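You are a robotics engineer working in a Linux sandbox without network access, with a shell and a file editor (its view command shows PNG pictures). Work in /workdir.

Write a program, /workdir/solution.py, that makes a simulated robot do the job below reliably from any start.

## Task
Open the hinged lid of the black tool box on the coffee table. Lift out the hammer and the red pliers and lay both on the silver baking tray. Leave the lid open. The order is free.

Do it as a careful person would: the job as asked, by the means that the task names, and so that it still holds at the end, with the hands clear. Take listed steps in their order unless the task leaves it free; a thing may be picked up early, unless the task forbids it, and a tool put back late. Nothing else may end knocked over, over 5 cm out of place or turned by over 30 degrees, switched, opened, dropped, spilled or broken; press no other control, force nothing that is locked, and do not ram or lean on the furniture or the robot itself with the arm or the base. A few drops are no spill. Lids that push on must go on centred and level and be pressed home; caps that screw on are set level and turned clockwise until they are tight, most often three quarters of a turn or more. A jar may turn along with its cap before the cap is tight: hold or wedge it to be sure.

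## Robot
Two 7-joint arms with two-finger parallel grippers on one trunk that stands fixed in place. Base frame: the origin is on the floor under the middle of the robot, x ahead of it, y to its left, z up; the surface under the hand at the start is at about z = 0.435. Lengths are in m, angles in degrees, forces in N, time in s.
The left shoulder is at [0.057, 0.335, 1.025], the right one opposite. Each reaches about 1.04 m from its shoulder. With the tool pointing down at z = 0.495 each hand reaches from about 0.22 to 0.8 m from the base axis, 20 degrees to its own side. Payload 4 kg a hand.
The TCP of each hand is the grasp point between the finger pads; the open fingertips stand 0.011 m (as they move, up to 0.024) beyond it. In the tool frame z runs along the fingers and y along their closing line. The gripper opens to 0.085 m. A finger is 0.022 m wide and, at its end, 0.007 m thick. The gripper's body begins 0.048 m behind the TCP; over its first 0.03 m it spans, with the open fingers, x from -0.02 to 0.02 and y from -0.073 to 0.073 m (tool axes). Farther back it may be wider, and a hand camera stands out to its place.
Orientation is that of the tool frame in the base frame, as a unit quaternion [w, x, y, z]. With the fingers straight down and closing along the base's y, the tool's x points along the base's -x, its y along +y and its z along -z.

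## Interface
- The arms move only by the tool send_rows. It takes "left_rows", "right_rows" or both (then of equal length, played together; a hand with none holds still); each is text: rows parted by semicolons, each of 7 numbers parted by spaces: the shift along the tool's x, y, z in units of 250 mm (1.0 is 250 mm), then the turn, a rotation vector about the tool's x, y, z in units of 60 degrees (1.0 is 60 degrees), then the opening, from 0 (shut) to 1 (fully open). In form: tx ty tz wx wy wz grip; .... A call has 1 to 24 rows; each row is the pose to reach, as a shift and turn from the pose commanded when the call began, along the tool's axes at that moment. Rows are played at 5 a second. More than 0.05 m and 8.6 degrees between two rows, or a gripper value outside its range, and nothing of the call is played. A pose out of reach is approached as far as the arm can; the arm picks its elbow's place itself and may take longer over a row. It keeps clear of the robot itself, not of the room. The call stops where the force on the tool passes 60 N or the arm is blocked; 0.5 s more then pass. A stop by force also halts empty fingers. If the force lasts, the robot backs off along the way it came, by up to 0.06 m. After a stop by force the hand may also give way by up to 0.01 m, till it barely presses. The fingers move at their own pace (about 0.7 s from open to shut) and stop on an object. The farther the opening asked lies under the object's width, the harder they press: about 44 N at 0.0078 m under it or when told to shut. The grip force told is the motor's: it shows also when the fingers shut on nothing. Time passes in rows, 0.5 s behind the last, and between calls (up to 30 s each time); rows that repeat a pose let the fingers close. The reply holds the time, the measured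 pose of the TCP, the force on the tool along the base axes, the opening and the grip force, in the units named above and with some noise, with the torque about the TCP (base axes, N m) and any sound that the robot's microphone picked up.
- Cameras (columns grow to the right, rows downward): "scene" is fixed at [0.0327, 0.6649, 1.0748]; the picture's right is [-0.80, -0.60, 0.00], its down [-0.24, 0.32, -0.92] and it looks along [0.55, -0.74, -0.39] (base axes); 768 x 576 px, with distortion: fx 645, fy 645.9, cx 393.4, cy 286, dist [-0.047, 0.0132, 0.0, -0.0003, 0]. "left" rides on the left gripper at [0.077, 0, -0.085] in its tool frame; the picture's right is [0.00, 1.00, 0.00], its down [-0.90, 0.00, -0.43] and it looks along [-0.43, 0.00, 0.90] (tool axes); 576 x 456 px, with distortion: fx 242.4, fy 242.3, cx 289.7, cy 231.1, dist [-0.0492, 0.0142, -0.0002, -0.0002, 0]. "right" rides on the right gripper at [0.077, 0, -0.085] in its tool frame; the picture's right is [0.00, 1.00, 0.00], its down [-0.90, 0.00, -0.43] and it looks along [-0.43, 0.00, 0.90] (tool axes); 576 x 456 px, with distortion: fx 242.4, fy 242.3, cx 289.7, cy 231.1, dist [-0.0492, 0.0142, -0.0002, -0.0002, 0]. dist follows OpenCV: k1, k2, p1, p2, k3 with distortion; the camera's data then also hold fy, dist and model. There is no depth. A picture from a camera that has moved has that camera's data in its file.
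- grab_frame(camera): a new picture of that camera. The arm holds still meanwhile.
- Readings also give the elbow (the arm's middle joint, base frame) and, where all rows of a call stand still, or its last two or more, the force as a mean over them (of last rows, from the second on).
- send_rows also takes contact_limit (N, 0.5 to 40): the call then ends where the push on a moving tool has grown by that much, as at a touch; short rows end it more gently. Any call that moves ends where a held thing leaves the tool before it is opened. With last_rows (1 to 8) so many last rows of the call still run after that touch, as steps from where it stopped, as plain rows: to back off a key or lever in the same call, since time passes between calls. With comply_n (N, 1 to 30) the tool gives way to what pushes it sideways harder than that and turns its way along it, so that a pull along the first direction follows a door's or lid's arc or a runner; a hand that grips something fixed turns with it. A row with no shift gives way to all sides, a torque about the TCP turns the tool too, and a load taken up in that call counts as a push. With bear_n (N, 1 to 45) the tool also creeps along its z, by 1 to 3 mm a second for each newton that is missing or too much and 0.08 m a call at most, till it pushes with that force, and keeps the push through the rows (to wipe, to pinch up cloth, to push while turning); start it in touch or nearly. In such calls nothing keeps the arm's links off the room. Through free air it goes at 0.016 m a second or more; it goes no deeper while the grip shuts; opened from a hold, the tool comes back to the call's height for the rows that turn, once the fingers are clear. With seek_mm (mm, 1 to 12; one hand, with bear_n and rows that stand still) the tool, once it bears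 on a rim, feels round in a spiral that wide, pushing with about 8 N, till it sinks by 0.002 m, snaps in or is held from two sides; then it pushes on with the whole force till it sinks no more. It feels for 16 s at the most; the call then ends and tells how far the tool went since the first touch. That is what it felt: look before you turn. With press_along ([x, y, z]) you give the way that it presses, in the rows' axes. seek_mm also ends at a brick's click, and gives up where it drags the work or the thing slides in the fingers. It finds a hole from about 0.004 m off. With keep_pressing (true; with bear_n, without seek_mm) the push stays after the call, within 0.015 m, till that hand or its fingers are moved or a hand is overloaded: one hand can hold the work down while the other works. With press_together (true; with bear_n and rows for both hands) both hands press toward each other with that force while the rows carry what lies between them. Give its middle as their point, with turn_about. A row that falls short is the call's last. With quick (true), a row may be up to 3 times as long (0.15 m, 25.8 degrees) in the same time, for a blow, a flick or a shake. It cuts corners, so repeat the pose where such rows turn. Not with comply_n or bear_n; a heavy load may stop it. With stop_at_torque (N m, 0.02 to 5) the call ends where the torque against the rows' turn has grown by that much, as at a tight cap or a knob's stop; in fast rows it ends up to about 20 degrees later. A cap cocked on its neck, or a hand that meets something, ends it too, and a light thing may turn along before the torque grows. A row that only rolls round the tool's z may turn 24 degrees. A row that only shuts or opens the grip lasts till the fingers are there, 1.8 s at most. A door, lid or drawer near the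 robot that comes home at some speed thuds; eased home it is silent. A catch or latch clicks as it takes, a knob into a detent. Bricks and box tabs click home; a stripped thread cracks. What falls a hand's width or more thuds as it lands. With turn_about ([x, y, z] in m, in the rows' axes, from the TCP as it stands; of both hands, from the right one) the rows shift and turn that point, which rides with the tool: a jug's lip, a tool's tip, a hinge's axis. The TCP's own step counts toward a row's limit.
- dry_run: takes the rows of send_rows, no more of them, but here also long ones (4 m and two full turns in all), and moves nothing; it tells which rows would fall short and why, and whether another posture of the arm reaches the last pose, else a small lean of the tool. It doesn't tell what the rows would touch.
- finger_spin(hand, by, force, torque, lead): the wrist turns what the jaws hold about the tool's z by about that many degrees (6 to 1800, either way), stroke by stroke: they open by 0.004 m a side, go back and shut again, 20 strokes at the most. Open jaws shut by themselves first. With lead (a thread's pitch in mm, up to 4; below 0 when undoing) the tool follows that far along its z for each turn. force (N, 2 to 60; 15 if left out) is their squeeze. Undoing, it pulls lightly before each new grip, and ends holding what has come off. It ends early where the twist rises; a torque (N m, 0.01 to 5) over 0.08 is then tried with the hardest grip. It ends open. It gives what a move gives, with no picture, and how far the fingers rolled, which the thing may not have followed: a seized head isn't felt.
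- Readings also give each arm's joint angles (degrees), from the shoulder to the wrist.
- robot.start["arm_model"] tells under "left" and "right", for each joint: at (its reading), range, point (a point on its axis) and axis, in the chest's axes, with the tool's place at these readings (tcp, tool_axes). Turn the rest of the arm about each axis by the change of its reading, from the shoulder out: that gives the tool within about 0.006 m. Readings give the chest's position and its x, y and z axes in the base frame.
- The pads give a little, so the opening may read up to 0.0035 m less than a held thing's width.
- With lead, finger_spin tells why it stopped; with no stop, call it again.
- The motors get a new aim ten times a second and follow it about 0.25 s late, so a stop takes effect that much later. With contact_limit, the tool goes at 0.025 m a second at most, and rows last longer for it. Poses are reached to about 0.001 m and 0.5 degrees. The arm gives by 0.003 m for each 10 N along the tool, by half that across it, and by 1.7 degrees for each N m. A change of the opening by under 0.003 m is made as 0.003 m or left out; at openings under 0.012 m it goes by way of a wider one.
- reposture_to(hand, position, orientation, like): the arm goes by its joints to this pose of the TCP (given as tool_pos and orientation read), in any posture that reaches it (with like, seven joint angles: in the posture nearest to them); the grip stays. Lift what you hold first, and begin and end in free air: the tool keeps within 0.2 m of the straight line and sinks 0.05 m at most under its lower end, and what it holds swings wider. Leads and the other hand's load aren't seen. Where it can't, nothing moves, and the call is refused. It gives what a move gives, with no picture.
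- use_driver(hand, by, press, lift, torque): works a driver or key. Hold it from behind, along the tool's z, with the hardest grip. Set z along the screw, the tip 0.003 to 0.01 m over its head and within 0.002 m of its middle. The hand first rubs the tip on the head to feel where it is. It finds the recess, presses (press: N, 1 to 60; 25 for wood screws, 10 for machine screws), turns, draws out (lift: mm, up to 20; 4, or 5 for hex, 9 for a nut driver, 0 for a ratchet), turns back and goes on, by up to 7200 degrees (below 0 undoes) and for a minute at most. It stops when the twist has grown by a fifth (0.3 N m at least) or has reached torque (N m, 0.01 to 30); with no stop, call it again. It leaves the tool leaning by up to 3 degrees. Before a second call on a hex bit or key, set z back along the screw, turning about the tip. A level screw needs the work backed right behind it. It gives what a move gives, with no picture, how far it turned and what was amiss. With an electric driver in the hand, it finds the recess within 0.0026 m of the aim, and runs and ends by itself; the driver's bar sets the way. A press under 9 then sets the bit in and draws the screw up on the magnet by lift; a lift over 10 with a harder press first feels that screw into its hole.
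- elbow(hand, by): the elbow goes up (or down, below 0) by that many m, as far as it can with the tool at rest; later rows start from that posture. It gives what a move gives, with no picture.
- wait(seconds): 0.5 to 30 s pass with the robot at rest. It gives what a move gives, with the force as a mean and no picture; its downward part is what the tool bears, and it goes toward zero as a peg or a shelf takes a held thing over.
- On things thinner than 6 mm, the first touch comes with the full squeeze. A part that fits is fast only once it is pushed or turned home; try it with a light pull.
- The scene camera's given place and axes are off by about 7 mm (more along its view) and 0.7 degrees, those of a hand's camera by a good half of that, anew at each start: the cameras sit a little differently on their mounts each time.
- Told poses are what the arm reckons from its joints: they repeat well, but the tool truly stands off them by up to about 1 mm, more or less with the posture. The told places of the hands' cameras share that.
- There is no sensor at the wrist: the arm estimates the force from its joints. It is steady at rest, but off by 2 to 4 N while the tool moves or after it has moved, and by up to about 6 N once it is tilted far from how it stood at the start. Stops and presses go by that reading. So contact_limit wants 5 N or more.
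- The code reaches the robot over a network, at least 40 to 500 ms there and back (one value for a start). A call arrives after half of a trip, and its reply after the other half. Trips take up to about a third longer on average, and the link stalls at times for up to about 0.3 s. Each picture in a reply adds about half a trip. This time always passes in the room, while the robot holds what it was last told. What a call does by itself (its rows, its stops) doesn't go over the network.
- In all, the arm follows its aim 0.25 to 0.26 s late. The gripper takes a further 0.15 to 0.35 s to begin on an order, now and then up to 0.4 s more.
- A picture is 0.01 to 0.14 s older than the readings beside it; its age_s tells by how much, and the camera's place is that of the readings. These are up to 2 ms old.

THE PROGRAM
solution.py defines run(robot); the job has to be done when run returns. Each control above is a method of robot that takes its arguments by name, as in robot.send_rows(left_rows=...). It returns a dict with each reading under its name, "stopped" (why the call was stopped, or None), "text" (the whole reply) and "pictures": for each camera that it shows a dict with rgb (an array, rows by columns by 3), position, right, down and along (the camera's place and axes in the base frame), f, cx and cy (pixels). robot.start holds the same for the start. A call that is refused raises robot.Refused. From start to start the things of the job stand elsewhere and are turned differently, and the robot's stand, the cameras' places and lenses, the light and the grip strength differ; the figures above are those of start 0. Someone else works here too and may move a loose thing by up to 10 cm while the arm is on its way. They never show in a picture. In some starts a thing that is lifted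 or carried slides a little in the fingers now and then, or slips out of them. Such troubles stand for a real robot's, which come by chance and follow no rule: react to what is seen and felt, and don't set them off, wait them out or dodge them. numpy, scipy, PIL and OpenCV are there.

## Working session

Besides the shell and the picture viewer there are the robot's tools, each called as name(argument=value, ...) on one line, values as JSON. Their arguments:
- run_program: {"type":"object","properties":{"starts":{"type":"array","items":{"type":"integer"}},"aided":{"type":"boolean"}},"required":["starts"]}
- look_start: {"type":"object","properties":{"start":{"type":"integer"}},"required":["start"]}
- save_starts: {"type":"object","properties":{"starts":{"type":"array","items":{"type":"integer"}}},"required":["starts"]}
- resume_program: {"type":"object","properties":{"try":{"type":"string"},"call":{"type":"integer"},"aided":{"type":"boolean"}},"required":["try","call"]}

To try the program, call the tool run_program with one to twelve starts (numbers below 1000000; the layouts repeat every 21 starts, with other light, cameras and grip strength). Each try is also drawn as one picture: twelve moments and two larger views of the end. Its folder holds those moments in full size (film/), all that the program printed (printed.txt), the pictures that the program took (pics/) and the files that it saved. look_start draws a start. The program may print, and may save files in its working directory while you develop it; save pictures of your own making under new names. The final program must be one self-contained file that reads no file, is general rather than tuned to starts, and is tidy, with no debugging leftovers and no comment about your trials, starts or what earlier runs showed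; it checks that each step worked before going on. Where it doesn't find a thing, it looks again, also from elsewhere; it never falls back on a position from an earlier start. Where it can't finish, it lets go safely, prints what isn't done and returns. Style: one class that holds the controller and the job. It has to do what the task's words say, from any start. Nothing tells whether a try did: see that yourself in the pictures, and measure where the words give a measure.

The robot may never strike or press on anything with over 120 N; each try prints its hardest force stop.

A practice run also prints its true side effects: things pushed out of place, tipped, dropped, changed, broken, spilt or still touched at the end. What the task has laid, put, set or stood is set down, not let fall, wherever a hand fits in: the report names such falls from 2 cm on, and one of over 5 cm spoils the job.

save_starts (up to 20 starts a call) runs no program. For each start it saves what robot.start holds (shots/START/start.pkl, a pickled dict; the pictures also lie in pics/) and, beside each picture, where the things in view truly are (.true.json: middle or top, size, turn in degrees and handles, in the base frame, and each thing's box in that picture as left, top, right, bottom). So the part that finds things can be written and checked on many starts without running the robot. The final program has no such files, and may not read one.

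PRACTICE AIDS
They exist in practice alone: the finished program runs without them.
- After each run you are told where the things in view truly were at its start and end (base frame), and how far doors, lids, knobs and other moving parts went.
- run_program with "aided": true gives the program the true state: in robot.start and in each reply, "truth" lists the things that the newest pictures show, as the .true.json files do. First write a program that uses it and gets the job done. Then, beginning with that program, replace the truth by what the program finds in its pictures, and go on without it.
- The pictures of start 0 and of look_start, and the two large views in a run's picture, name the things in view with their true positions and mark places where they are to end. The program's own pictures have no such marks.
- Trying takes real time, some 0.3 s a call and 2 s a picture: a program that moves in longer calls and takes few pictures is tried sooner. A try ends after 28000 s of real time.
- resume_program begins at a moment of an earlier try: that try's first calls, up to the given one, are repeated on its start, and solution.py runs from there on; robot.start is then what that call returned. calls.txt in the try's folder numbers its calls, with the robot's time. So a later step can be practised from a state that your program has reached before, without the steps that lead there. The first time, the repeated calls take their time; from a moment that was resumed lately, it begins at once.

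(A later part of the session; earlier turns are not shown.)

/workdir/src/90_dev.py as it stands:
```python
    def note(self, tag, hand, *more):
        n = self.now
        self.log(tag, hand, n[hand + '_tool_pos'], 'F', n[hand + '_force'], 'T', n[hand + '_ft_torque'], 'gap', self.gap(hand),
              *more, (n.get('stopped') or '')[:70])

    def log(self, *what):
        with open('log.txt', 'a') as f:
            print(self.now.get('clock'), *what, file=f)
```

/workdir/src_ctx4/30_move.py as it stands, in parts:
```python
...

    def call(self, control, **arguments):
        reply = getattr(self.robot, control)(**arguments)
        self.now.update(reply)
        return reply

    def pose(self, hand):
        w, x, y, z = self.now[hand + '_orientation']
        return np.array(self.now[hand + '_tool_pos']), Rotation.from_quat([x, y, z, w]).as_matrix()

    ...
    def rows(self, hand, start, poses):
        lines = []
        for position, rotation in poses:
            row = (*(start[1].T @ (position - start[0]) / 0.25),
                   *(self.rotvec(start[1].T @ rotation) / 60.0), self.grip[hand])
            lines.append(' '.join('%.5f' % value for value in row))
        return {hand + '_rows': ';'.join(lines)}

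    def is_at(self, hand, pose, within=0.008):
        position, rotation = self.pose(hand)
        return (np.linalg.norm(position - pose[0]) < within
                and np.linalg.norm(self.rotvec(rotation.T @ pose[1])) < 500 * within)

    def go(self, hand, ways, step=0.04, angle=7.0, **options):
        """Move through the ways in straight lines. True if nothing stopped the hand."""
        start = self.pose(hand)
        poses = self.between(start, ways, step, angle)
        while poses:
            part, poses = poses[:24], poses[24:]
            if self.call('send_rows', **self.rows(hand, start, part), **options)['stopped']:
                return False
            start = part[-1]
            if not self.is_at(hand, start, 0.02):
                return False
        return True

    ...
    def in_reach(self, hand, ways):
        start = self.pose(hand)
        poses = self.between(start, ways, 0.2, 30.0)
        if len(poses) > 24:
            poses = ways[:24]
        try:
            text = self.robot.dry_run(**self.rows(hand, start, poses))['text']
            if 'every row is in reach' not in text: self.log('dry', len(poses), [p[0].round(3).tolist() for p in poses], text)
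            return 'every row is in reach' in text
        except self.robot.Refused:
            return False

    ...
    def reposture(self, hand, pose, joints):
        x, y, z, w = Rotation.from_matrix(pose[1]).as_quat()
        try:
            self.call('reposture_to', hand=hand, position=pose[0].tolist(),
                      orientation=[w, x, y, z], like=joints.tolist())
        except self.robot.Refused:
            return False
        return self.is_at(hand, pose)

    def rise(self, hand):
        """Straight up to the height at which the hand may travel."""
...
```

```bash
cd /workdir; cat src/40_see.py
```

```text
    # -------------------------------------------------------------- seeing

    def picture(self, hand):
        """The newest picture of a hand's camera, with the points of each finger that hide the view."""
        picture = dict(self.now['pictures'][hand])
        position, rotation = self.pose(hand)
        half, tip = self.gap(hand) / 2, self.tip_reach(self.gap(hand))
        outline = np.array([(half, tip), (half + 0.008, tip), (half + 0.034, tip - 0.048), (0.072, -0.07), (min(half, 0.02), -0.06)])
        fingers = [[(x, side * y, z) for y, z in outline for x in (-0.011, 0.013)] for side in (-1, 1)]
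        picture['fingers'] = list(np.array(fingers) @ rotation.T + position)
        picture['position'] = picture['position'] + rotation @ self.arms[hand]['eye error']
        picture['shades'] = np.log(picture['rgb'].astype(np.float32) + 12.0)
        return picture

    @staticmethod
    def project(picture, points):
        """Columns and rows of points in a picture; far outside it for points that the lens does not take in."""
        right, down, along = np.moveaxis((points - picture['position'])
                                         @ np.array([picture['right'], picture['down'], picture['along']]).T, -1, 0)
        x, y = right / np.maximum(along, 1e-3), down / np.maximum(along, 1e-3)
        k1, k2, p1, p2, k3 = picture['dist']
        r2 = np.minimum(x * x + y * y, 4.0)
        radial = 1 + r2 * (k1 + r2 * (k2 + r2 * k3))
        column = picture['cx'] + picture['f'] * (x * radial + 2 * p1 * x * y + p2 * (r2 + 2 * x * x))
        row = picture['cy'] + picture['fy'] * (y * radial + p1 * (r2 + 2 * y * y) + 2 * p2 * x * y)
        return [np.where((along > 0.01) & (r2 < 4.0), value, -99.0).astype(np.float32) for value in (column, row)]

    def calibrate(self, hand):
        """Find how far the hand's camera sits off its told place, from the bright sides of the open fingers."""
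        picture, (position, rotation) = self.picture(hand), self.pose(hand)
        half, tip = self.gap(hand) / 2, self.tip_reach(self.gap(hand))
        bounds = [((half + across, tip - back), (out, 0)) for across, out in ((0.0005, -1), (0.007, 1))
                  for back in np.linspace(0.006, 0.033, 6)]
        bounds += [((half + across, tip - back), (0, out)) for back, out in ((0.002, 1), (0.037, -1)) for across in (0.002, 0.005)]
        points, outward = (np.array([(x, side * bound[part][0], bound[part][1]) for bound in bounds for side in (-1, 1)])
                           for part, x in ((0, 0.011), (1, 0.0)))
        errors = np.array(list(itertools.product(range(-13, 14), range(-13, 14), range(-20, 21)))) * 0.001
        inner, outer = (cv2.remap(picture['shades'].mean(axis=2),
                                  *self.project(picture, (points + by * outward - errors[:, None]) @ rotation.T + position),
                                  cv2.INTER_LINEAR) for by in (-0.001, 0.001))
        contrast = np.tanh((inner - outer) / 0.4).mean(axis=1)
        if contrast.max() > 0.3:
            self.arms[hand]['eye error'] += errors[contrast > contrast.max() - 0.02].mean(axis=0)

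    def box_blocks(self):
        """The corners of the box's four walls and of its lid."""
        (length, width), blocks = self.BOX_HALF, []
        for xs, ys in [((x,), (-width, width)) for x in (-length, length)] + [((-length, length), (y,)) for y in (-width, width)]:
            blocks.append(list(itertools.product(xs, ys, (self.TABLE, self.RIM))))
        lid = np.array(list(itertools.product((-length, length), (-width, width), (self.RIM, self.LID_TOP))))
        blocks.append((lid - self.HINGE) @ self.turn('x', self.lid_angle).T + self.HINGE)
        return [self.from_place(self.places['box'], block) for block in blocks]

    def edge_map(self, picture, cue, height, corner, cells, blocks):
        """A square of a level plane: its edges as complex numbers, and where it is in view.

        A number's size is the edge's strength, from 0 to 1. Its angle is the direction in which
        the cue grows, or twice that for cues whose edges may go either way.
        """
        mix, faint, order = self.CUES[cue]
        x, y = np.meshgrid(*(start + np.arange(cells) * self.CELL for start in corner))
        columns, rows = self.project(picture, np.dstack([x, y, np.full_like(x, height)]))
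        seen = cv2.remap(np.ones(picture['rgb'].shape[:2], np.uint8), columns, rows, cv2.INTER_NEAREST)
        eye = picture['position']
        for block in blocks:
            shadow = eye[:2] + (block - eye)[:, :2] * ((eye[2] - height) / np.maximum(eye[2] - block[:, 2], 0.005))[:, None]
            cv2.fillConvexPoly(seen, cv2.convexHull(np.int32((shadow - corner) / self.CELL)), 0)
        seen = cv2.erode(seen, np.ones((3, 3), np.uint8)).astype(np.float32)
        flat = cv2.remap(picture['shades'], columns, rows, cv2.INTER_LINEAR, borderMode=cv2.BORDER_REPLICATE)
        flat = cv2.GaussianBlur(flat, (0, 0), 0.7) @ np.float32(mix).T
        slope = np.gradient(flat, axis=1) + 1j * np.gradient(flat, axis=0)
        edges = seen * (slope ** order).sum(axis=2) / ((np.abs(slope) ** 2).sum(axis=2) + faint ** 2) ** (order / 2)
        return gaussian_filter(edges, 0.7) - gaussian_filter(edges, 6.0) * (order - 1), seen

    def strokes(self, shape, spread):
        """(cue, height, points, normals) of each stroke of an outline; points and normals as complex numbers."""
        mirrors, lines = self.OUTLINES[shape]
        strokes = []
        for cue, height, corners in lines:
            corners = self.opened(np.array(corners) @ (0.001, 0.001j), spread)
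            way = np.r_[0.0, np.cumsum(np.abs(np.diff(corners)))]
            points = np.interp(np.linspace(0.0, way[-1], int(way[-1] / 0.003) + 2), way, corners)
            normals = 1j * np.gradient(points) / np.abs(np.gradient(points))
            for x, y in mirrors:
                strokes.append((cue, height, x * points.real + 1j * y * points.imag, x * normals.real + 1j * y * normals.imag))
        return strokes

    def opened(self, points, spread):
        """Points of the pliers, as complex numbers, with each half turned about the rivet by the spread."""
        arms = points - self.RIVET
        return self.RIVET + arms * np.exp(1j * np.radians(spread) * np.sign(arms.real * arms.imag))

    def candidates(self, strokes, maps, yaws, border):
        """Places (in cells of the maps) at which the strokes lie on many edges, best first."""
        small = {key: cv2.pyrDown(cv2.GaussianBlur(np.dstack([edges.real, edges.imag]), (0, 0), 0.8))
                 for key, (edges, _) in maps.items()}
        half, peaks = border // 2, []
        for yaw in yaws:
            spin = np.exp(1j * np.radians(yaw))
            templates = {key: np.zeros((2 * half + 1,) * 2, np.complex64) for key in maps}
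            for cue, height, points, normals in strokes:
                cells = np.round(points * spin / (2 * self.CELL)) + half * (1 + 1j)
                np.add.at(templates[cue, height], (cells.imag.astype(int), cells.real.astype(int)),
                          (normals * spin) ** self.CUES[cue][2] / np.sqrt(len(points)))
            match = sum(cv2.matchTemplate(small[key], np.dstack([template.real, template.imag]), cv2.TM_CCORR)
                        for key, template in templates.items())
            for _ in range(2):
                _, best, _, (column, row) = cv2.minMaxLoc(match)
                peaks.append((best, 2 * (column + half), 2 * (row + half), yaw))
                cv2.circle(match, (column, row), 3, -99.0, -1)
        chosen = []
        for _, *place in sorted(peaks, reverse=True):
            if all(np.hypot(*np.subtract(place, other)[:2]) > 5 or abs(self.wrap(place[2] - other[2])) > 10 for other in chosen):
                chosen.append(place)
        return chosen[:5]

    def support(self, strokes, maps, place):
        """For each stroke, the mean strength of the edges along it and the share of it that is in view."""
        spin, result = np.exp(1j * np.radians(place[2])), []
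        for cue, height, points, normals in strokes:
            cells = points * spin / self.CELL + complex(*place[:2])
            edges, seen = (map_coordinates(layer, [cells.imag, cells.real], order=1) for layer in maps[cue, height])
            result.append(((edges * np.conj(normals * spin) ** self.CUES[cue][2]).real.mean(), seen.mean()))
        return np.array(result).T

    def refined(self, strokes, maps, start):
        """The best place near the start, and the strength of the edges along the whole outline and its part in view.

        The whole is judged by its weaker two thirds, so that a few strong lines do not pass for it.
        """
        weights = np.sqrt([len(stroke[2]) for stroke in strokes])
        weights /= weights.sum()

        def misfit(place):
            return 1e-3 * np.square(place - start).sum() - weights @ self.support(strokes, maps, place)[0]

        place = minimize(misfit, start, method='Nelder-Mead',
                         options={'initial_simplex': np.vstack([start, start + np.eye(3)]), 'xatol': 0.1, 'fatol': 1e-3}).x
        strengths, shares = self.support(strokes, maps, place)
        levels, weights = strengths / np.maximum(shares, 0.3), weights * shares
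        order = np.argsort(levels)
        weaker = np.diff(np.minimum(1.5 * np.cumsum(weights[order]), weights.sum()), prepend=0.0)
        return place, np.array([weaker @ levels[order], weights @ levels / max(weights.sum(), 0.4)])

    def fits(self, shape, picture, centre, reach, yaws, spreads=(0.0,)):
        """The fits of an outline within reach of the centre, at the yaws."""
        variants = {spread: self.strokes(shape, spread) for spread in spreads}
        strokes = sum(variants.values(), [])
        border = 2 * int(max(np.abs(stroke[2]).max() for stroke in strokes) / (2 * self.CELL) + 2)
        steps = 2 * round(reach / (2 * self.CELL))
        corner = centre[:2] - (steps + border) * self.CELL
        blocks = picture['fingers'] + (self.box_blocks() if 'box' in self.places and 'box' not in shape else [])
        maps = {key: self.edge_map(picture, *key, corner, 2 * (steps + border) + 1, blocks)
                for key in {stroke[:2] for stroke in strokes}}
        found = []
        for spread, strokes in variants.items():
            for start in self.candidates(strokes, maps, yaws, border):
                place, strength = self.refined(strokes, maps, start)
                found.append(Fit(*(strength / self.SURE[shape]), shape, np.r_[corner + place[:2] * self.CELL, place[2]], spread))
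        return found

    def spot(self, name, picture, centre):
        """The best fit of a thing in a picture, about a centre."""
        if name in self.BODY:
            fits = self.fits(name, picture, centre, 0.2, range(-180, 180, 3), range(0, 25, 3) if name == 'pliers' else [0.0])
        else:
            fits = self.fits(name, picture, centre, 0.32, range(-90, 90, 2))
        if name == 'box' and name in self.places:
            fits += self.fits('open box', picture, self.places[name], 0.12, self.places[name][2] + np.arange(-60, 61, 2))
        return max(fits, key=lambda fit: fit.whole)

    def believe(self, name, fit):
        self.places[name], self.spreads[name] = fit.place, fit.spread
        if name == 'box':
            self.lid_angle = self.LID_OPEN if fit.shape == 'open box' else 0.0
```

```bash
cd /workdir; cat src/45_look.py src/50_lid.py
```

```text
    # ------------------------------------------------------------- looking

    def view(self, hand):
        self.call('grab_frame', camera=hand)
        return self.picture(hand)

    def survey(self, place):
        """A picture of a place from above, or None."""
        options, target = [], np.array([place[0], place[1], 0.5])
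        for hand, yaw, lean in itertools.product(self.HANDS, (0.0, 90.0, -90.0), (0.0, 15.0)):
            rotation = self.turn('y', -lean) @ self.DOWN @ self.turn('z', yaw)
            ray, eye = rotation @ (-0.22, 0.0, 1.0), rotation @ self.arms[hand]['eye']
            position = target + ray * (self.SAFE + eye[2] - target[2]) / ray[2] - eye
            far = np.linalg.norm(position - self.pose(hand)[0])
            options.append((abs(yaw) / 150.0 + lean / 30.0 + far / 2.0, hand, [(position, rotation)]))
        option = self.choose(options)
        if option is None:
            return None
        self.set_gap(option[1], self.OPENING)
        return self.view(option[1])

    def look_round(self):
        """Set the cameras right, and take the first pictures as a hint of where to look for the box and the tray."""
        for hand in self.HANDS:
            self.calibrate(hand)
        pictures = [(self.picture(hand), self.pose(hand)[0] + (0.04, 0.0, 0.0)) for hand in self.HANDS]
        for name in self.FLOORS:
            self.believe(name, max((self.spot(name, *picture) for picture in pictures), key=lambda fit: fit.whole))

    def look_into(self, holder, picture, but):
        """Note anew where the box or the tray is, and the tools in it but one."""
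        tools = [name for name in self.BODY if name != but
                 and (name not in self.places or self.holder_at(self.places[name]) == holder)]
        for name in [holder, *tools]:
            fit = self.spot(name, picture, self.places[holder])
            if fit.whole > 1.0:
                self.believe(name, fit)

    def find(self, name):
        """Look for a thing from right above it: first where it was last, then all over the table."""
        holders = list(self.FLOORS) if name in self.BODY else []
        last = [holders and self.holder_at(self.places[name]) or name] if name in self.places else []
        aims = [(thing, self.places[thing]) for thing in dict.fromkeys(last + holders)]
        aims += [(None, np.array([x, y, 0.0])) for y in (0.15, -0.2) for x in (0.45, 0.68)]
        for thing, aim in aims:
            for _ in range(3):
                picture = self.survey(aim)
                if picture is None:
                    break
                if thing in holders:
                    self.look_into(thing, picture, name)
                fit = self.spot(name, picture, aim)
                centred = self.distance(fit.place, aim) < (0.18 if holders else 0.07)
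                if centred and fit.whole > 1.0:
                    self.believe(name, fit)
                    return True
                if fit.whole < 0.6 or self.distance(fit.place, aim) < 0.03:
                    break
                thing, aim = None, fit.place
        return False

    def stayed(self, name, hand, follow=False):
        """A close look before a touch. False if the thing seems to have been moved; else its place may follow the look.

        A thing that was doubted, and then found at the same place again, is taken to be there.
        """
        place = self.places[name]
        fits = self.fits(name, self.view(hand), place, 0.012, place[2] + np.arange(-4, 5, 2), [self.spreads[name]])
        fit = max(fits, key=lambda fit: fit.part)
        if fit.part > 1.0:
            if follow:
                self.believe(name, fit)
            return True
        before, self.doubted[name] = self.doubted.get(name), place
        return before is not None and self.distance(before, place) < 0.015


    # ------------------------------------------------------------- the lid

    def box_axes(self):
        """The box's hinge line and front, and the sign of its end that is nearer to the robot."""
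        along, front, _ = self.turn('z', self.places['box'][2]).T
        return along, front, -np.sign(along[:2] @ self.places['box'][:2])

    def wall_pose(self, side, along, finger, rotation):
        """A point of the open hand just under the rim, a little way off the box's front (side 1) or back (-1)."""
        point = np.array([along, side * (self.BOX_HALF[1] + 0.026), self.RIM - 0.005])
        return self.placed(self.places['box'], point - rotation @ finger, rotation)

    def touch_wall(self, options, inward, load):
        """Set the fingertips against a wall. Gives the option taken, or None if the wall is not where it was seen."""
        self.set_gap(options[0][1], self.OPENING)
        option = self.choose(options, load)
        if option is None:
            return None
        hand, pose = option[1], option[2][0]
        touched = (self.go(hand, [self.shifted(pose, -0.02 * inward + (0.0, 0.0, 0.12))]) and self.stayed('box', hand)
                   and self.creep(hand, [pose]) and self.feel(hand, 0.04 * inward) and (self.pose(hand)[0] - pose[0]) @ inward > 0.008)
        return option if touched else None

    def free_catch(self, behind, ahead, push):
        """Lift the lid's tab past its catch, which may hold more than the box weighs.

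        One hand backs the box. The other pins its front with one finger and rolls about it, so
        that its second finger comes up under the tab.
        """
        _, front, near = self.box_axes()
        pinning = np.array([0.011, -near * 0.046, 0.011])
        lifting = np.array([0.011, near * 0.0495, 0.011])
        rolled = lambda pose, by: self.swung(pose, pose[0] + pose[1] @ pinning, self.turn(front, near * by))
        backs, pries = [], []
        for lean, flip in itertools.product((35.0, 50.0), (1.0, -1.0)):
            rotation = self.turn('x', lean) @ self.DOWN @ self.turn('z', 90.0 * flip)
            pose = self.wall_pose(-1, near * 0.075, np.array([0.011 * flip, 0.0, 0.011]), rotation)
            backs.append((lean / 100.0 - flip / 5.0, behind, [pose, self.shifted(pose, 0.03 * front)]))
        for roll in (26.0, 19.0, 12.0):
            rotation = (self.turn('y', near * roll) @ self.turn('z', -near * 3.5) @ self.turn('x', -60.0)
                        @ self.DOWN @ self.turn('z', -90.0))
            pose = self.wall_pose(1, -near * 0.015, lifting, rotation)
            pries.append((-roll / 70.0, ahead, [pose, rolled(self.shifted(pose, -0.035 * front), 14.0)], roll))
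        backed = self.touch_wall(backs, front, -push * front)
        self.backing, rest = behind, self.pose(behind)
        option = backed and self.touch_wall(pries, -front, push * front - (0.0, 0.0, 14.0))
        self.backing = None
        if option:
            for angles in (np.zeros(8), np.r_[np.zeros(4), np.linspace(1.0, 18.0 + option[3] / 5.0, 20)]):
                start = self.pose(ahead)
                self.call('send_rows', **self.rows(ahead, start, [rolled(start, angle) for angle in angles]),
                          bear_n=push, press_along=(start[1].T @ -front).tolist(), keep_pressing=True)
                self.note('pry', ahead, self.now[ahead + '_joint angles'], (self.to_place(self.places['box'], [self.pose(ahead)[0] + self.pose(ahead)[1] @ f for f in (pinning, lifting)]) * 1000).round(1).tolist())
        if self.pose(ahead)[0][2] < self.SAFE - 0.05:
            self.nudge(ahead, 0.05 * front, 0.004)
        if backed:
            self.go(behind, [rest], 0.003)
        if self.pose(behind)[0][2] < self.SAFE - 0.05:
            self.nudge(behind, -0.03 * front)
        self.rise(ahead)
        self.rise(behind)
        return bool(option)

    def lid_arc(self, grasp, angles):
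        hinge = self.from_place(self.places['box'], self.HINGE)
        return [self.swung(grasp, hinge, self.turn(self.box_axes()[0], angle)) for angle in angles]

    def swing_lid(self, hand):
        """Take the lid by its bar and swing it open. False if it is missed or still caught.

        The box was seen by its lid, which stands ajar and so a little behind it.
        """
        along, front, near = self.box_axes()
        self.places['box'][:2] += front[:2] * (self.LID_TOP - self.RIM) * np.radians(self.LID_AJAR)
        options = []
        for lean, shift in itertools.product((0.0, 12.0, 25.0, 38.0), (0.03, -0.03)):
            rotation = self.turn('y', near * lean) @ self.DOWN @ self.turn('z', 90.0 + 90.0 * near)
            grasp = self.placed(self.places['box'], (near * shift, 0.0, self.BAR_TOP + 0.009), rotation)
            options.append((lean / 200.0, hand, self.lid_arc(grasp, range(2, 103, 10))))
        self.set_gap(hand, 0.055)
        option = self.choose(options, (0.0, 0.0, -6.0))
        if option is None:
            return False
        grasp = option[2][0]
        if not (self.go(hand, [self.shifted(grasp, (0.0, 0.0, 0.12))]) and self.stayed('box', hand)
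                and self.go(hand, [self.shifted(grasp, (0.0, 0.0, 0.07))]) and self.creep(hand, [grasp])):
            return False
        self.set_gap(hand, 0.0)
        idle, height = self.force(hand), self.pose(hand)[0][2]
        angle = lambda: 2.0 + self.rotvec(self.pose(hand)[1] @ grasp[1].T) @ along

        def swing(goal, step):
            by = goal - angle()
            return self.go(hand, self.lid_arc(self.pose(hand), np.linspace(0.0, by, int(abs(by) / step) + 2)[1:]))

        self.note('bar', hand)
        free = 0.012 < self.gap(hand) < 0.032 and swing(9.0, 1.0)
        self.note('bar up', hand, idle, angle())
        free = free and idle[2] - self.force(hand)[2] < 14.0 and self.pose(hand)[0][2] > height + 0.0075
        opened = free and all(swing(goal, 3.0) and self.gap(hand) > 0.012 for goal in (35.0, 60.0, 85.0, 102.0))
        self.note('swung', hand, angle())
        if not opened and self.gap(hand) > 0.012:
            swing(2.0, 2.0)
        self.set_gap(hand, 0.045)
        self.nudge(hand, -0.07 * self.pose(hand)[1][:, 2])
        self.rise(hand)
        self.lid_angle = self.LID_OPEN if opened else 0.0
        return opened
```

```bash
cd /workdir; cat src/60_tools.py src/70_job.py src/99_run.py src/90_dev.py src/95_watch.py
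```

```text
    # ----------------------------------------------------------- the tools

    def holder_at(self, place):
        """The box or the tray, if the place lies in it."""
        for holder, (half, _) in self.FLOORS.items():
            if holder in self.places and (np.abs(self.to_place(self.places[holder], place)[:2]) < half).all():
                return holder
        return None

    def floor_at(self, place):
        holder = self.holder_at(place)
        return self.FLOORS[holder][1] if holder else self.TABLE

    def tool_shape(self, name):
        """A tool as balls (x, y, z, radius) in its own frame."""
        x, y, radius = np.array(self.BODY[name]).T
        points = self.opened(x + 1j * y, self.spreads[name])
        return np.c_[points.real, points.imag, radius, radius]

    def body(self, name, place):
        return self.posed(self.tool_shape(name), self.placed(place, (0.0, 0.0, self.floor_at(place)), np.eye(3)))

    def floor_margin(self, holder, balls):
        """How far the balls lie inside the flat floor of the box or the tray."""
        offset = np.abs(self.to_place(self.places[holder], balls[:, :3])[:, :2])
        return float((self.FLOORS[holder][0] - offset - balls[:, 3:]).min())

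    def other_tools(self, name):
        bodies = [self.body(other, self.places[other]) for other in self.BODY if other != name and other in self.places]
        return np.vstack(bodies + [np.empty((0, 4))])

    @staticmethod
    def apart(balls, others):
        return (cdist(balls[:, :3], others[:, :3]) - balls[:, 3:] - others[:, 3]).min(initial=1.0)

    def on_tray(self, name):
        body = self.body(name, self.places[name])
        return self.floor_margin('tray', body) > -0.01 and self.apart(body, self.other_tools(name)) > -0.006

    def holding_pose(self, place, grasp):
        position, rotation = self.placed(place, *grasp.pose)
        return position + (0.0, 0.0, self.floor_at(place)), rotation

    def held_place(self, pose, grasp):
        """The place under a tool that is held in a hand at the pose."""
        rotation = pose[1] @ grasp.pose[1].T
        return np.array([*(pose[0] - rotation @ grasp.pose[0])[:2], self.rotvec(rotation)[2]])

    def room_along(self, balls, ways):
        """Least distance from the box of balls that ride with the hand along the ways."""
        poses = self.between(ways[0], ways[1:], 0.02, 20.0)
        return self.clearance(np.vstack([self.posed(balls, pose) for pose in poses]))

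    def approach(self, grasp, place, laden):
        """(cost, ways) from high above down to a tool's place, slanting where the lid overhangs; None if blocked."""
        pose, shape = self.holding_pose(place, grasp), self.hand_shape(grasp.hand, grasp.gap)
        if (self.stretch(grasp.hand, [pose]) == np.inf or self.clearance(self.posed(shape, pose)) < 0.004
                or self.apart(self.posed(shape, pose), self.other_tools(grasp.tool)) < 0.002):
            return None
        if laden:
            position, rotation = grasp.pose
            shape = np.vstack([shape, self.posed(self.tool_shape(grasp.tool), (-position @ rotation, rotation.T))])
        inside, back = self.holder_at(place) == 'box', -self.box_axes()[1]
        least, ample = (0.004, 0.011) if inside else (0.01, 0.035)
        options = []
        for high, low in ((0.0, 0.0), (0.05, 0.0), (0.09, 0.025), (0.15, 0.06))[:1 if inside else 4]:
            ways = [self.shifted(self.raised(pose, self.SAFE), high * back),
                    self.shifted(self.raised(pose, self.HOVER), low * back), pose]
            room, stretch = self.room_along(shape, ways), self.stretch(grasp.hand, ways)
            if room > least and stretch < np.inf:
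                options.append((5.0 * high + stretch + max(0.0, ample - room) / (ample - least), ways))
            if room > ample:
                break
        return min(options, key=lambda option: option[0], default=None)

    def grasps(self, name, place, secure):
        """(cost, grasp, ways down to it) for a tool at a place. Secure grasps are deep enough to carry it high."""
        found = []
        for hand, (x, y, yaw, gap, width), flip, pitch in itertools.product(
                self.HANDS, self.GRIPS[name], (0, 180), (0, -9, 9, -17, 17, -25, 25)):
            options, point = [], self.opened(complex(x, y), self.spreads[name])
            for roll in (0, -4, 4, -8, 8, -12, 12, -16, 16, -24, 24):
                rotation = (self.turn('z', yaw + np.sign(y) * self.spreads[name]) @ self.turn('x', roll)
                            @ self.turn('y', pitch) @ self.DOWN @ self.turn('z', flip))
                tips = np.array([point.real, point.imag, np.abs(rotation[2, :2]) @ (0.011, gap / 2 + 0.007)])
                grasp = Grasp(hand, name, (tips - rotation[:, 2] * self.tip_reach(gap), rotation), gap, width)
                depth = self.WAIST[name] - tips[2] + 0.007 * abs(rotation[2, 0])
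                cost = pitch ** 2 / 700.0 + roll ** 2 / 400.0
                if depth > (0.004 if secure else -0.002) and all(cost < option[0] for option in options):
                    down = self.approach(grasp, place, secure)
                    options += [(cost + down[0], grasp, down[1])] if down else []
            found += sorted(options, key=lambda option: option[0])[:1]
        return found

    def tray_places(self, name):
        """(cost, place) of the places where a tool fits on the tray; those far from the lid are preferred."""
        tray, found, others = self.places['tray'], [], self.other_tools(name)
        for x, y, yaw in itertools.product(np.linspace(-0.105, 0.105, 7), np.linspace(-0.075, 0.075, 11),
                                           range(0, 360, 15)):
            if abs(self.wrap(tray[2] + yaw - self.places[name][2])) < 120.0:
                place = np.array([*self.from_place(tray, (x, y, 0.0))[:2], tray[2] + yaw])
                body = self.body(name, place)
                edge = self.floor_margin('tray', body)
                if edge > 0.008 and self.apart(body, others) > 0.015:
                    cost = (max(0.0, 0.028 - edge) + max(0.0, 0.04 - self.apart(body, others))) / 0.025
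                    found.append((cost + max(0.0, 0.03 - abs(y)) * 12.0 + abs(self.wrap(yaw, 180.0)) / 60.0, place))
        return found

    def relay_places(self, name):
        """(cost, place) of the places in the box from which a tool can be brought to the tray."""
        box, found, goals, onward = self.places['box'], [], self.tray_places(name), {}
        along = box[2] + 180.0 * round((self.places[name][2] - box[2]) / 180.0)
        for x, y, yaw in itertools.product((-0.065, 0.0, 0.065), (-0.02, 0.0, 0.022), (0.0, -20.0, 20.0)):
            place = np.array([*self.from_place(box, (x, y, 0.0))[:2], along + yaw])
            body = self.body(name, place)
            if (self.floor_margin('box', body) < 0.008 or self.apart(body, self.other_tools(name)) < 0.008
                    or self.distance(place, self.places[name]) < 0.01):
                continue
            best = np.inf
            for cost, grasp, _ in self.grasps(name, place, True):
                key = grasp.hand, grasp.pose[1].tobytes()
                if cost < best and key not in onward:
                    onward[key] = min((put[0] for put in self.puts(grasp, None, goals, False)), default=np.inf)
                best = min(best, cost + onward.get(key, np.inf))
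            found.append((best + 3.0 * abs(x) + abs(yaw) / 100.0, place))
        return found

    def puts(self, grasp, start, goals, hop):
        """(cost, ways from the start to the goal, ways up from there) for the best of the goals."""
        best, ranked = [], []
        for cost, place in goals:
            ranked.append((cost + self.stretch(grasp.hand, [self.holding_pose(place, grasp)]), cost, place))
        for least, cost, place in sorted(ranked, key=lambda entry: entry[0]):
            if least == np.inf or len(best) >= 4 and least > best[3][0]:
                break
            down = self.approach(grasp, place, not hop)
            if down is None:
                continue
            ways = down[1]
            if hop:
                ways = [self.shifted(pose, (0.0, 0.0, self.HOP)) for pose in (start, ways[2])] + ways[2:]
                if self.room_along(self.hand_shape(grasp.hand, grasp.gap), ways) < 0.004:
                    continue
            best = sorted(best + [(cost + down[0], ways, down[1][1::-1])], key=lambda option: option[0])
        return best

    def carries(self, name, start, goals, hop):
        """Options to take a tool at a place and set it down at one of the goals, by a low hop or over the lid."""
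        options = []
        for cost, grasp, down in self.grasps(name, start, not hop):
            for more, ways, up in self.puts(grasp, down[2], goals, hop)[:2]:
                ways = down + ways + up if hop else down + down[:1] + ways
                options.append((cost + more, grasp.hand, ways, grasp))
        return options

    def holds(self, grasp):
        return self.grip[grasp.hand] == 0.0 and 0.55 * grasp.width < self.gap(grasp.hand) < 1.5 * grasp.width

    def pick(self, grasp, hover):
        """Go down to a tool, fingertips on the floor, and shut on it. False if it is not there."""
        hand, name = grasp.hand, grasp.tool
        self.set_gap(hand, grasp.gap)
        if not (self.go(hand, [hover]) and self.stayed(name, hand, follow=True)):
            return False
        pose = self.holding_pose(self.places[name], grasp)
        if self.creep(hand, [self.shifted(pose, (0.0, 0.0, 0.006))]):
            self.feel(hand, (0.0, 0.0, -0.01))
        self.note('at ' + name, hand, (self.pose(hand)[0] - pose[0]).round(4))
        if self.stayed(name, hand) and self.is_at(hand, pose, 0.02):
            self.set_gap(hand, 0.0)
        self.note('shut', hand, self.now[hand + '_gripper_force'])
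        return self.holds(grasp)

    def set_down(self, grasp, pose):
        """Lower the tool in the hand until it is borne, then let go. False if it is not borne or was lost."""
        hand = grasp.hand
        self.creep(hand, [self.shifted(pose, (0.0, 0.0, 0.012))])
        for limit in (8.0, 12.0):
            borne = self.holds(grasp) and self.feel(hand, (0.0, 0.0, pose[0][2] - 0.015 - self.pose(hand)[0][2]), limit)
            self.note('down', hand, (self.pose(hand)[0] - pose[0]).round(4))
            if self.pose(hand)[0][2] < pose[0][2] + 0.004:
                break
        if not (borne and self.holds(grasp) and self.is_at(hand, pose, 0.025)):
            return False
        self.set_gap(hand, grasp.gap)
        return True

    def carry(self, grasp, goals, hop):
        """Carry the tool in the hand to one of the goals and set it down there.

        Gives whether it was, and the ways up from where the hand then is.
        """
        hand = grasp.hand
        for _, ways, up in self.puts(grasp, self.holding_pose(self.places[grasp.tool], grasp), goals, hop):
            if self.can_follow(hand, ways, self.WEIGHT[grasp.tool]):
                over = self.creep(hand, ways[:2]) if hop else self.go(hand, ways[:2]) and self.stayed('tray', hand)
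                return over and self.set_down(grasp, ways[2]), up
        return False, []

    def transfer(self, name):
        """One attempt to bring a tool from where it was seen to the tray. True if it was set down there.

        A tool in the box that cannot be taken securely, or by an arm that reaches the tray, is
        only moved to a better place in the box.
        """
        boxed, weight = self.holder_at(self.places[name]) == 'box', self.WEIGHT[name]
        for holder, hop in (('tray', False), ('box', True)) if boxed else (('tray', True), ('tray', False)):
            goals = self.tray_places(name) if holder == 'tray' else self.relay_places(name)
            option = self.choose(self.carries(name, self.places[name], goals, hop), (0.0, 0.0, -weight))
            if option:
                break
        else:
            return False
        _, hand, (high, hover, *_), grasp = option
        done, up = False, [hover, high]
        if self.pick(grasp, hover):
            taken = self.pose(hand)
            if hop or self.creep(hand, [hover], weight + 12.0) and self.go(hand, [high]):
                done, ways = self.carry(grasp, goals, hop)
                up = ways or up
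            self.note('carried', hand, done)
            if self.holds(grasp):
                if not hop:
                    self.go(hand, [pose for pose in up if pose[0][2] > self.pose(hand)[0][2]] + [high, hover])
                self.creep(hand, [self.shifted(taken, (0.0, 0.0, self.HOP))])
                self.set_down(grasp, taken)
                up = [hover, high]
            self.places[name] = self.held_place(self.pose(hand), grasp)
        self.set_gap(hand, grasp.gap)
        if self.pose(hand)[0][2] < self.HOVER - 0.05:
            self.nudge(hand, (0.0, 0.0, 0.025))
        self.go(hand, [pose for pose in up if pose[0][2] > self.pose(hand)[0][2]], 0.03)
        return done and holder == 'tray'

    # ------------------------------------------------------------- the job

    def open_lid(self):
        for push in (30.0, 30.0, 36.0, 42.0, 45.0):
            if not self.find('box'):
                return False
            if self.lid_angle == self.LID_OPEN:
                return True
            if self.free_catch('right', 'left', push) and self.find('box') and self.lid_angle != self.LID_OPEN:
                self.swing_lid('right')
        return self.find('box') and self.lid_angle == self.LID_OPEN

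    def bring(self, name):
        """See to it that a tool lies on the tray, and was set down there rather than dropped."""
        for _ in range(6):
            if not self.find(name):
                return False
            if name in self.laid and self.on_tray(name):
                return True
            self.laid.discard(name)
            if self.transfer(name):
                self.laid.add(name)
        return self.find(name) and name in self.laid and self.on_tray(name)

    def go_through(self):
        """Do each step that is not yet done. Gives what is still amiss."""
        if not self.open_lid():
            return ['the lid is not open, and the tools are still in the box']
        return ['the %s could not be laid on the tray' % name for name in self.BODY if not self.bring(name)]

    def work(self):
        self.look_round()
        amiss = ['the tray was not found, so nothing was touched']
        if self.find('tray'):
            self.go_through()
            amiss = self.go_through()
        for hand in self.HANDS:
            self.park(hand)
        print('Not done: ' + '; '.join(amiss) + '.' if amiss else 'Done.')


def run(robot):
    ToolBoxJob(robot).work()

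    def note(self, tag, hand, *more):
        n = self.now
        self.log(tag, hand, n[hand + '_tool_pos'], 'F', n[hand + '_force'], 'T', n[hand + '_ft_torque'], 'gap', self.gap(hand),
              *more, (n.get('stopped') or '')[:70])

    def log(self, *what):
        with open('log.txt', 'a') as f:
            print(self.now.get('clock'), *what, file=f)


class Watched(ToolBoxJob):
    def picture(self, hand):
        import inspect
        picture = super().picture(hand)
        p = dict(self.now['pictures'][hand]); p['truth'] = self.now.get('truth'); p['hand'] = hand; p['gap'] = self.gap(hand)
        p['pose'] = self.pose(hand); p['places'] = dict(self.places); p['lid'] = self.lid_angle; p['grip'] = self.grip[hand]
        p['why'] = [f.function for f in inspect.stack()[1:5]]; p['asked'] = []; p['eye error'] = self.arms[hand]['eye error'].copy()
        self.count = getattr(self, 'count', 0) + 1; p['file'] = 'look%02d.pkl' % self.count
        picture['record'] = p
        return picture

    def fits(self, shape, picture, centre, reach, yaws, *more):
        import pickle
        found = super().fits(shape, picture, centre, reach, yaws, *more)
        p = picture['record']; name = shape.replace('open ', '')
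        if name not in p['asked']: p['asked'].append(name)
        pickle.dump(p, open(p['file'], 'wb'))
        f = max(found, key=lambda f: f.part if reach < 0.05 else f.whole); err = ''
        T = {t['name']: t for t in p['truth'] or []}
        t = T.get({'tray': 'baking tray', 'box': 'tool box'}.get(name, name))
        if t:
            place = np.array([*t['centre'][:2], self.wrap(t['yaw'] + 180) if name in self.BODY else self.wrap(t['yaw'], 180)])
            if name == 'pliers': place[:2] = self.from_place(place, (0, -0.009, 0))[:2]
            err = 'err %s %.1f' % ((self.to_place(place, f.place)[:2] * 1000).round(1), self.wrap(f.place[2] - place[2]))
        self.log('  close' if reach < 0.05 else '  spot', p['file'][4:6], shape, 'whole %.2f part %.2f' % f[:2], f.place.round(4), f.spread or '', err)
        return found


def run(robot):
    Watched(robot).work()
```

```bash
cd /workdir; cat tools/layouts.py; python3 tools/layouts.py 2>&1 | head -60; cat tools/p9.py
```

```text
import json,glob,pickle,numpy as np
L={}
for s in range(40):
    T={}
    for f in glob.glob(f'/workdir/shots/{s}/pics/*.true.json'):
        d=json.load(open(f)); d=d if isinstance(d,list) else d.get('things',d)
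        for t in d: T[t['name']]=t
    L[s]=T
if __name__=='__main__':
    for s in range(40):
        T=L[s]; d=pickle.load(open(f'/workdir/shots/{s}/start.pkl','rb'))
        l=T.get('tool box lid'); t=T.get('baking tray')
        print(s,l and l['centre'],t and (t['centre'],t['yaw']),t and round(t['centre'][1]-l['centre'][1],3),d['chest position'],np.round(d['chest axes'][0],3),d['left_tool_pos'],d['right_tool_pos'])
0 [0.406, 0.061, 0.602] ([0.59, -0.287, 0.444], -3.0) -0.348 [-0.0001, -0.0001, 1.0248] [ 1. -0.  0.] [0.562, 0.2787, 0.9157] [0.5274, -0.1309, 0.9269]
1 [0.572, 0.111, 0.602] ([0.384, -0.149, 0.444], -2.0) -0.26 [-0.0001, -0.0, 1.0248] [ 1. -0.  0.] [0.5287, 0.3756, 1.0066] [0.527, -0.1307, 0.9593]
2 [0.57, 0.065, 0.602] ([0.736, -0.235, 0.444], -9.0) -0.3 [-0.0001, 0.0001, 1.0248] [ 1. -0.  0.] [0.4891, 0.2369, 0.9891] [0.5186, -0.1619, 0.9454]
3 [0.572, 0.111, 0.602] ([0.398, -0.204, 0.444], 4.0) -0.315 [-0.0, 0.0001, 1.0245] [ 1. -0.  0.] [0.537, 0.3237, 0.9371] [0.5318, -0.1157, 0.9792]
4 [0.694, 0.061, 0.602] ([0.611, -0.248, 0.444], -167.0) -0.309 [-0.0001, 0.0001, 1.0248] [ 1. -0.  0.] [0.5511, 0.3316, 0.9097] [0.5164, -0.1676, 1.0068]
5 [0.672, 0.061, 0.602] ([0.635, -0.267, 0.444], 172.0) -0.328 [0.0001, 0.0002, 1.0247] [ 1. -0.  0.] [0.4926, 0.2295, 0.9765] [0.5772, -0.2445, 0.9438]
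6 [0.645, 0.111, 0.602] ([0.736, -0.205, 0.444], -12.0) -0.316 [-0.0001, -0.0, 1.0249] [1. 0. 0.] [0.5308, 0.3684, 0.983] [0.5334, -0.1025, 0.9968]
7 [0.57, 0.166, 0.602] ([0.497, -0.185, 0.444], -72.0) -0.351 [0.0, 0.0001, 1.0248] [ 1. -0.  0.] [0.5808, 0.4476, 0.9065] [0.4581, -0.0464, 0.9386]
8 [0.678, 0.061, 0.602] ([0.584, -0.257, 0.444], 3.0) -0.318 [-0.0, -0.0002, 1.0248] [1. 0. 0.] [0.5716, 0.2579, 0.9306] [0.5147, -0.1732, 1.0023]
9 [0.467, 0.111, 0.602] ([0.555, -0.169, 0.444], 2.0) -0.28 [-0.0, -0.0001, 1.025] [1. 0. 0.] [0.5208, 0.3492, 0.9837] [0.5681, -0.1773, 0.9207]
10 [0.433, 0.061, 0.602] ([0.421, -0.227, 0.444], -1.0) -0.288 [0.0001, -0.0001, 1.0248] [1. 0. 0.] [0.5421, 0.3144, 0.9995] [0.5266, -0.1349, 0.9839]
11 [0.57, 0.161, 0.602] ([0.525, -0.232, 0.444], 177.0) -0.393 [0.0001, -0.0001, 1.0249] [1. 0. 0.] [0.546, 0.4067, 0.9833] [0.5296, -0.1216, 0.9326]
12 [0.613, 0.111, 0.602] ([0.639, -0.204, 0.444], -177.0) -0.315 [-0.0, 0.0, 1.0248] [ 1. -0.  0.] [0.5771, 0.3137, 0.9563] [0.5341, -0.0987, 0.8981]
13 [0.718, 0.161, 0.602] ([0.617, -0.183, 0.444], 177.0) -0.344 [0.0001, -0.0002, 1.0248] [ 1. -0.  0.] [0.5972, 0.4578, 0.939] [0.5209, -0.1543, 0.936]
14 [0.696, 0.161, 0.602] ([0.676, -0.155, 0.444], -176.0) -0.316 [-0.0001, -0.0001, 1.0249] [ 1. -0.  0.] [0.4845, 0.3985, 0.9879] [0.5238, -0.1445, 0.9676]
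15 [0.706, 0.161, 0.602] ([0.662, -0.143, 0.444], -173.0) -0.304 [-0.0002, -0.0001, 1.0248] [1. 0. 0.] [0.5413, 0.3159, 0.935] [0.4541, -0.0705, 0.9072]
16 [0.52, 0.073, 0.602] ([0.52, -0.238, 0.444], 180.0) -0.311 [0.0001, -0.0, 1.0248] [ 1. -0.  0.] [0.5654, 0.2724, 0.9212] [0.5197, -0.1599, 1.0047]
17 [0.581, 0.161, 0.602] ([0.604, -0.167, 0.444], 166.0) -0.328 [-0.0, -0.0002, 1.0249] [ 1. -0.  0.] [0.4913, 0.3107, 0.8994] [0.5302, -0.12, 0.8981]
18 [0.652, 0.111, 0.602] ([0.638, -0.194, 0.444], -164.0) -0.305 [0.0001, 0.0001, 1.0249] [1. 0. 0.] [0.5446, 0.3105, 0.9348] [0.5786, -0.1959, 0.9302]
19 [0.674, 0.061, 0.602] ([0.657, -0.27, 0.444], -12.0) -0.331 [0.0002, 0.0, 1.0247] [1. 0. 0.] [0.5838, 0.2269, 0.8983] [0.5942, -0.1965, 0.9182]
20 [0.424, 0.061, 0.602] ([0.402, -0.23, 0.444], 7.0) -0.291 [0.0001, 0.0, 1.0249] [ 1. -0.  0.] [0.5515, 0.298, 0.9027] [0.5304, -0.1182, 0.9203]
21 [0.406, 0.061, 0.602] ([0.59, -0.287, 0.444], -3.0) -0.348 [-0.0001, -0.0, 1.0247] [ 1. -0.  0.] [0.5849, 0.2381, 0.9264] [0.5875, -0.218, 0.9021]
22 [0.572, 0.111, 0.602] ([0.384, -0.149, 0.444], -2.0) -0.26 [-0.0001, 0.0002, 1.0247] [ 1. -0.  0.] [0.5107, 0.3095, 1.0064] [0.5299, -0.1203, 0.9966]
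23 [0.57, 0.065, 0.602] ([0.736, -0.235, 0.444], -9.0) -0.3 [0.0, 0.0, 1.0248] [ 1. -0.  0.] [0.5558, 0.2549, 0.9326] [0.5247, -0.1395, 0.9718]
24 [0.572, 0.111, 0.602] ([0.398, -0.204, 0.444], 4.0) -0.315 [-0.0001, 0.0, 1.0246] [ 1. -0.  0.] [0.5813, 0.3951, 0.9063] [0.5289, -0.1265, 0.9896]
25 [0.694, 0.061, 0.602] ([0.611, -0.248, 0.444], -167.0) -0.309 [0.0001, -0.0002, 1.0249] [ 1. -0.  0.] [0.5663, 0.2699, 0.9578] [0.5372, -0.225, 0.9234]
26 [0.672, 0.061, 0.602] ([0.635, -0.267, 0.444], 172.0) -0.328 [0.0, -0.0002, 1.0249] [1. 0. 0.] [0.4809, 0.2521, 1.0062] [0.5594, -0.2362, 0.9463]
27 [0.645, 0.111, 0.602] ([0.736, -0.205, 0.444], -12.0) -0.316 [-0.0001, -0.0, 1.0248] [1. 0. 0.] [0.5172, 0.355, 1.0064] [0.5128, -0.1795, 0.9803]
28 [0.57, 0.166, 0.602] ([0.497, -0.185, 0.444], -72.0) -0.351 [0.0001, 0.0002, 1.0246] [1. 0. 0.] [0.4739, 0.4111, 1.0012] [0.4572, -0.0455, 0.9259]
29 [0.678, 0.061, 0.602] ([0.584, -0.257, 0.444], 3.0) -0.318 [-0.0002, 0.0001, 1.0248] [ 1. -0.  0.] [0.5563, 0.29, 0.9091] [0.5132, -0.1787, 0.9549]
30 [0.467, 0.111, 0.602] ([0.555, -0.169, 0.444], 2.0) -0.28 [-0.0, 0.0001, 1.0245] [1. 0. 0.] [0.5319, 0.3827, 0.9502] [0.5326, -0.1052, 0.9528]
31 [0.433, 0.061, 0.602] ([0.421, -0.227, 0.444], -1.0) -0.288 [-0.0001, 0.0002, 1.0249] [ 1. -0.  0.] [0.4839, 0.2472, 0.9923] [0.5828, -0.2319, 0.9076]
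32 [0.57, 0.161, 0.602] ([0.525, -0.232, 0.444], 177.0) -0.393 [0.0, -0.0, 1.0249] [1. 0. 0.] [0.5344, 0.3289, 0.9842] [0.4581, -0.041, 0.8968]
33 [0.613, 0.111, 0.602] ([0.639, -0.204, 0.444], -177.0) -0.315 [-0.0, -0.0001, 1.0246] [1. 0. 0.] [0.5024, 0.3428, 1.0066] [0.5265, -0.1349, 0.9993]
34 [0.718, 0.161, 0.602] ([0.617, -0.183, 0.444], 177.0) -0.344 [0.0, 0.0001, 1.0248] [ 1. -0.  0.] [0.5944, 0.4613, 0.9088] [0.5974, -0.154, 0.9139]
35 [0.696, 0.161, 0.602] ([0.676, -0.155, 0.444], -176.0) -0.316 [0.0001, -0.0001, 1.0247] [ 1. -0.  0.] [0.5823, 0.477, 0.9232] [0.5357, -0.0924, 0.9412]
36 [0.706, 0.161, 0.602] ([0.662, -0.143, 0.444], -173.0) -0.304 [-0.0002, -0.0001, 1.0247] [1. 0. 0.] [0.5267, 0.3396, 0.934] [0.4568, -0.0543, 0.9012]
37 [0.52, 0.073, 0.602] ([0.52, -0.238, 0.444], 180.0) -0.311 [-0.0001, -0.0001, 1.0247] [ 1. -0.  0.] [0.5121, 0.3117, 1.0072] [0.5874, -0.1723, 0.9339]
38 [0.581, 0.161, 0.602] ([0.604, -0.167, 0.444], 166.0) -0.328 [0.0001, 0.0, 1.0249] [1. 0. 0.] [0.5981, 0.4516, 0.956] [0.4518, -0.0851, 1.0063]
39 [0.652, 0.111, 0.602] ([0.638, -0.194, 0.444], -164.0) -0.305 [0.0, 0.0001, 1.0247] [ 1. -0.  0.] [0.5424, 0.3139, 0.9305] [0.5239, -0.1441, 0.9147]
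from p7 import *
import multiprocessing as mp
def one(a):
    s,k=a; rng=np.random.default_rng(s*10+k); b=setup(s); b.spreads={'hammer':0,'pliers':0}
    B=b.places['box']; N=lambda: rng.normal(0,1,3)*(0.003,0.0025,0.8)
    b.places['pliers']=np.array([*b.from_place(B,(0,0.0595,0))[:2],-2])+N(); b.places['hammer']+=N(); b.places['tray']+=N()
    t=time.time(); r=[plan(b,n,True) for n in('hammer','pliers')]
    return s,k,r,round(time.time()-t,1)
if __name__=='__main__':
    with mp.Pool(2) as P:
        R=P.map(one,[(s,k) for s in range(21) for k in range(3)],1)
    print([r for r in R if r[2]!=[True,True]], max(r[3] for r in R))
```

```bash
cd /workdir; cp -r src src_ctx5
python3 - <<'E'
import re
p='src/30_move.py'; s=open(p).read()
s=s.replace('''    def call(self, control, **arguments):
        reply = getattr(self.robot, control)(**arguments)
        self.now.update(reply)
        return reply
''','''    def call(self, control, **arguments):
        """Use a control and keep its readings. True if it ran to its end."""
        try:
            self.now.update(getattr(self.robot, control)(**arguments))
        except self.robot.Refused:
            self.now['stopped'] = 'refused'
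        return not self.now['stopped']
''')
s=s.replace('''            if self.call('send_rows', **self.rows(hand, start, part), **options)['stopped']:
                return False
''','''            if not self.call('send_rows', **self.rows(hand, start, part), **options):
                return False
''')
s=s.replace('''            text = self.robot.dry_run(**self.rows(hand, start, poses))['text']
            if 'every row is in reach' not in text: self.log('dry', len(poses), [p[0].round(3).tolist() for p in poses], text)
            return 'every row is in reach' in text
''','''            return 'every row is in reach' in self.robot.dry_run(**self.rows(hand, start, poses))['text']
''')
s=s.replace('''        try:
            self.call('reposture_to', hand=hand, position=pose[0].tolist(),
                      orientation=[w, x, y, z], like=joints.tolist())
        except self.robot.Refused:
            return False
        return self.is_at(hand, pose)
''','''        self.call('reposture_to', hand=hand, position=pose[0].tolist(), orientation=[w, x, y, z], like=joints.tolist())
        return self.now['stopped'] != 'refused' and self.is_at(hand, pose)
''')
open(p,'w').write(s)
E
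cat > tools/mk.sh <<'E'
#!/bin/bash
cd /workdir/src
CORE="10_head.py 20_arm.py 30_move.py 40_see.py 45_look.py 50_lid.py 60_tools.py 70_job.py"
case $1 in
dev) cat $CORE 90_dev.py 95_watch.py > ../solution.py;;
final) cat $CORE 99_run.py | grep -v 'self\.note(\|self\.log(' | python3 -c "
import sys,re
s=sys.stdin.read()
s=re.sub(r'\n{3,}(    [#d@])', r'\n\n\1', s)
s=re.sub(r'\n+(def run)', r'\n\n\n\1', s)
sys.stdout.write(s)" > ../solution.py;;
esac
python3 -m py_compile ../solution.py
E
tools/mk.sh final; awk 'length>120{print FILENAME": "FNR": "length}' solution.py; wc solution.py; python3 -m pyflakes solution.py 2>&1 | head; python3 - <<'E'
import re
s=open('/workdir/solution.py').read()
for n in sorted(set(re.findall(r'def (\w+)',s))|set(re.findall(r'^    ([A-Z_]+)',s,re.M))):
    c=len(re.findall(r'\b'+n+r'\b',s))
    if c<2: print('unused',n)
E
```

```text
solution.py: 75: 140
solution.py: 83: 127
solution.py: 392: 121
solution.py: 448: 133
solution.py: 474: 131
solution.py: 475: 121
solution.py: 479: 124
solution.py: 488: 130
solution.py: 506: 124
solution.py: 525: 127
solution.py: 553: 129
solution.py: 578: 123
solution.py: 599: 129
solution.py: 605: 125
solution.py: 609: 121
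solution.py: 712: 135
 1068  6844 58502 solution.py
python3.13: No module named pyflakes
unused __init__
unused run
```

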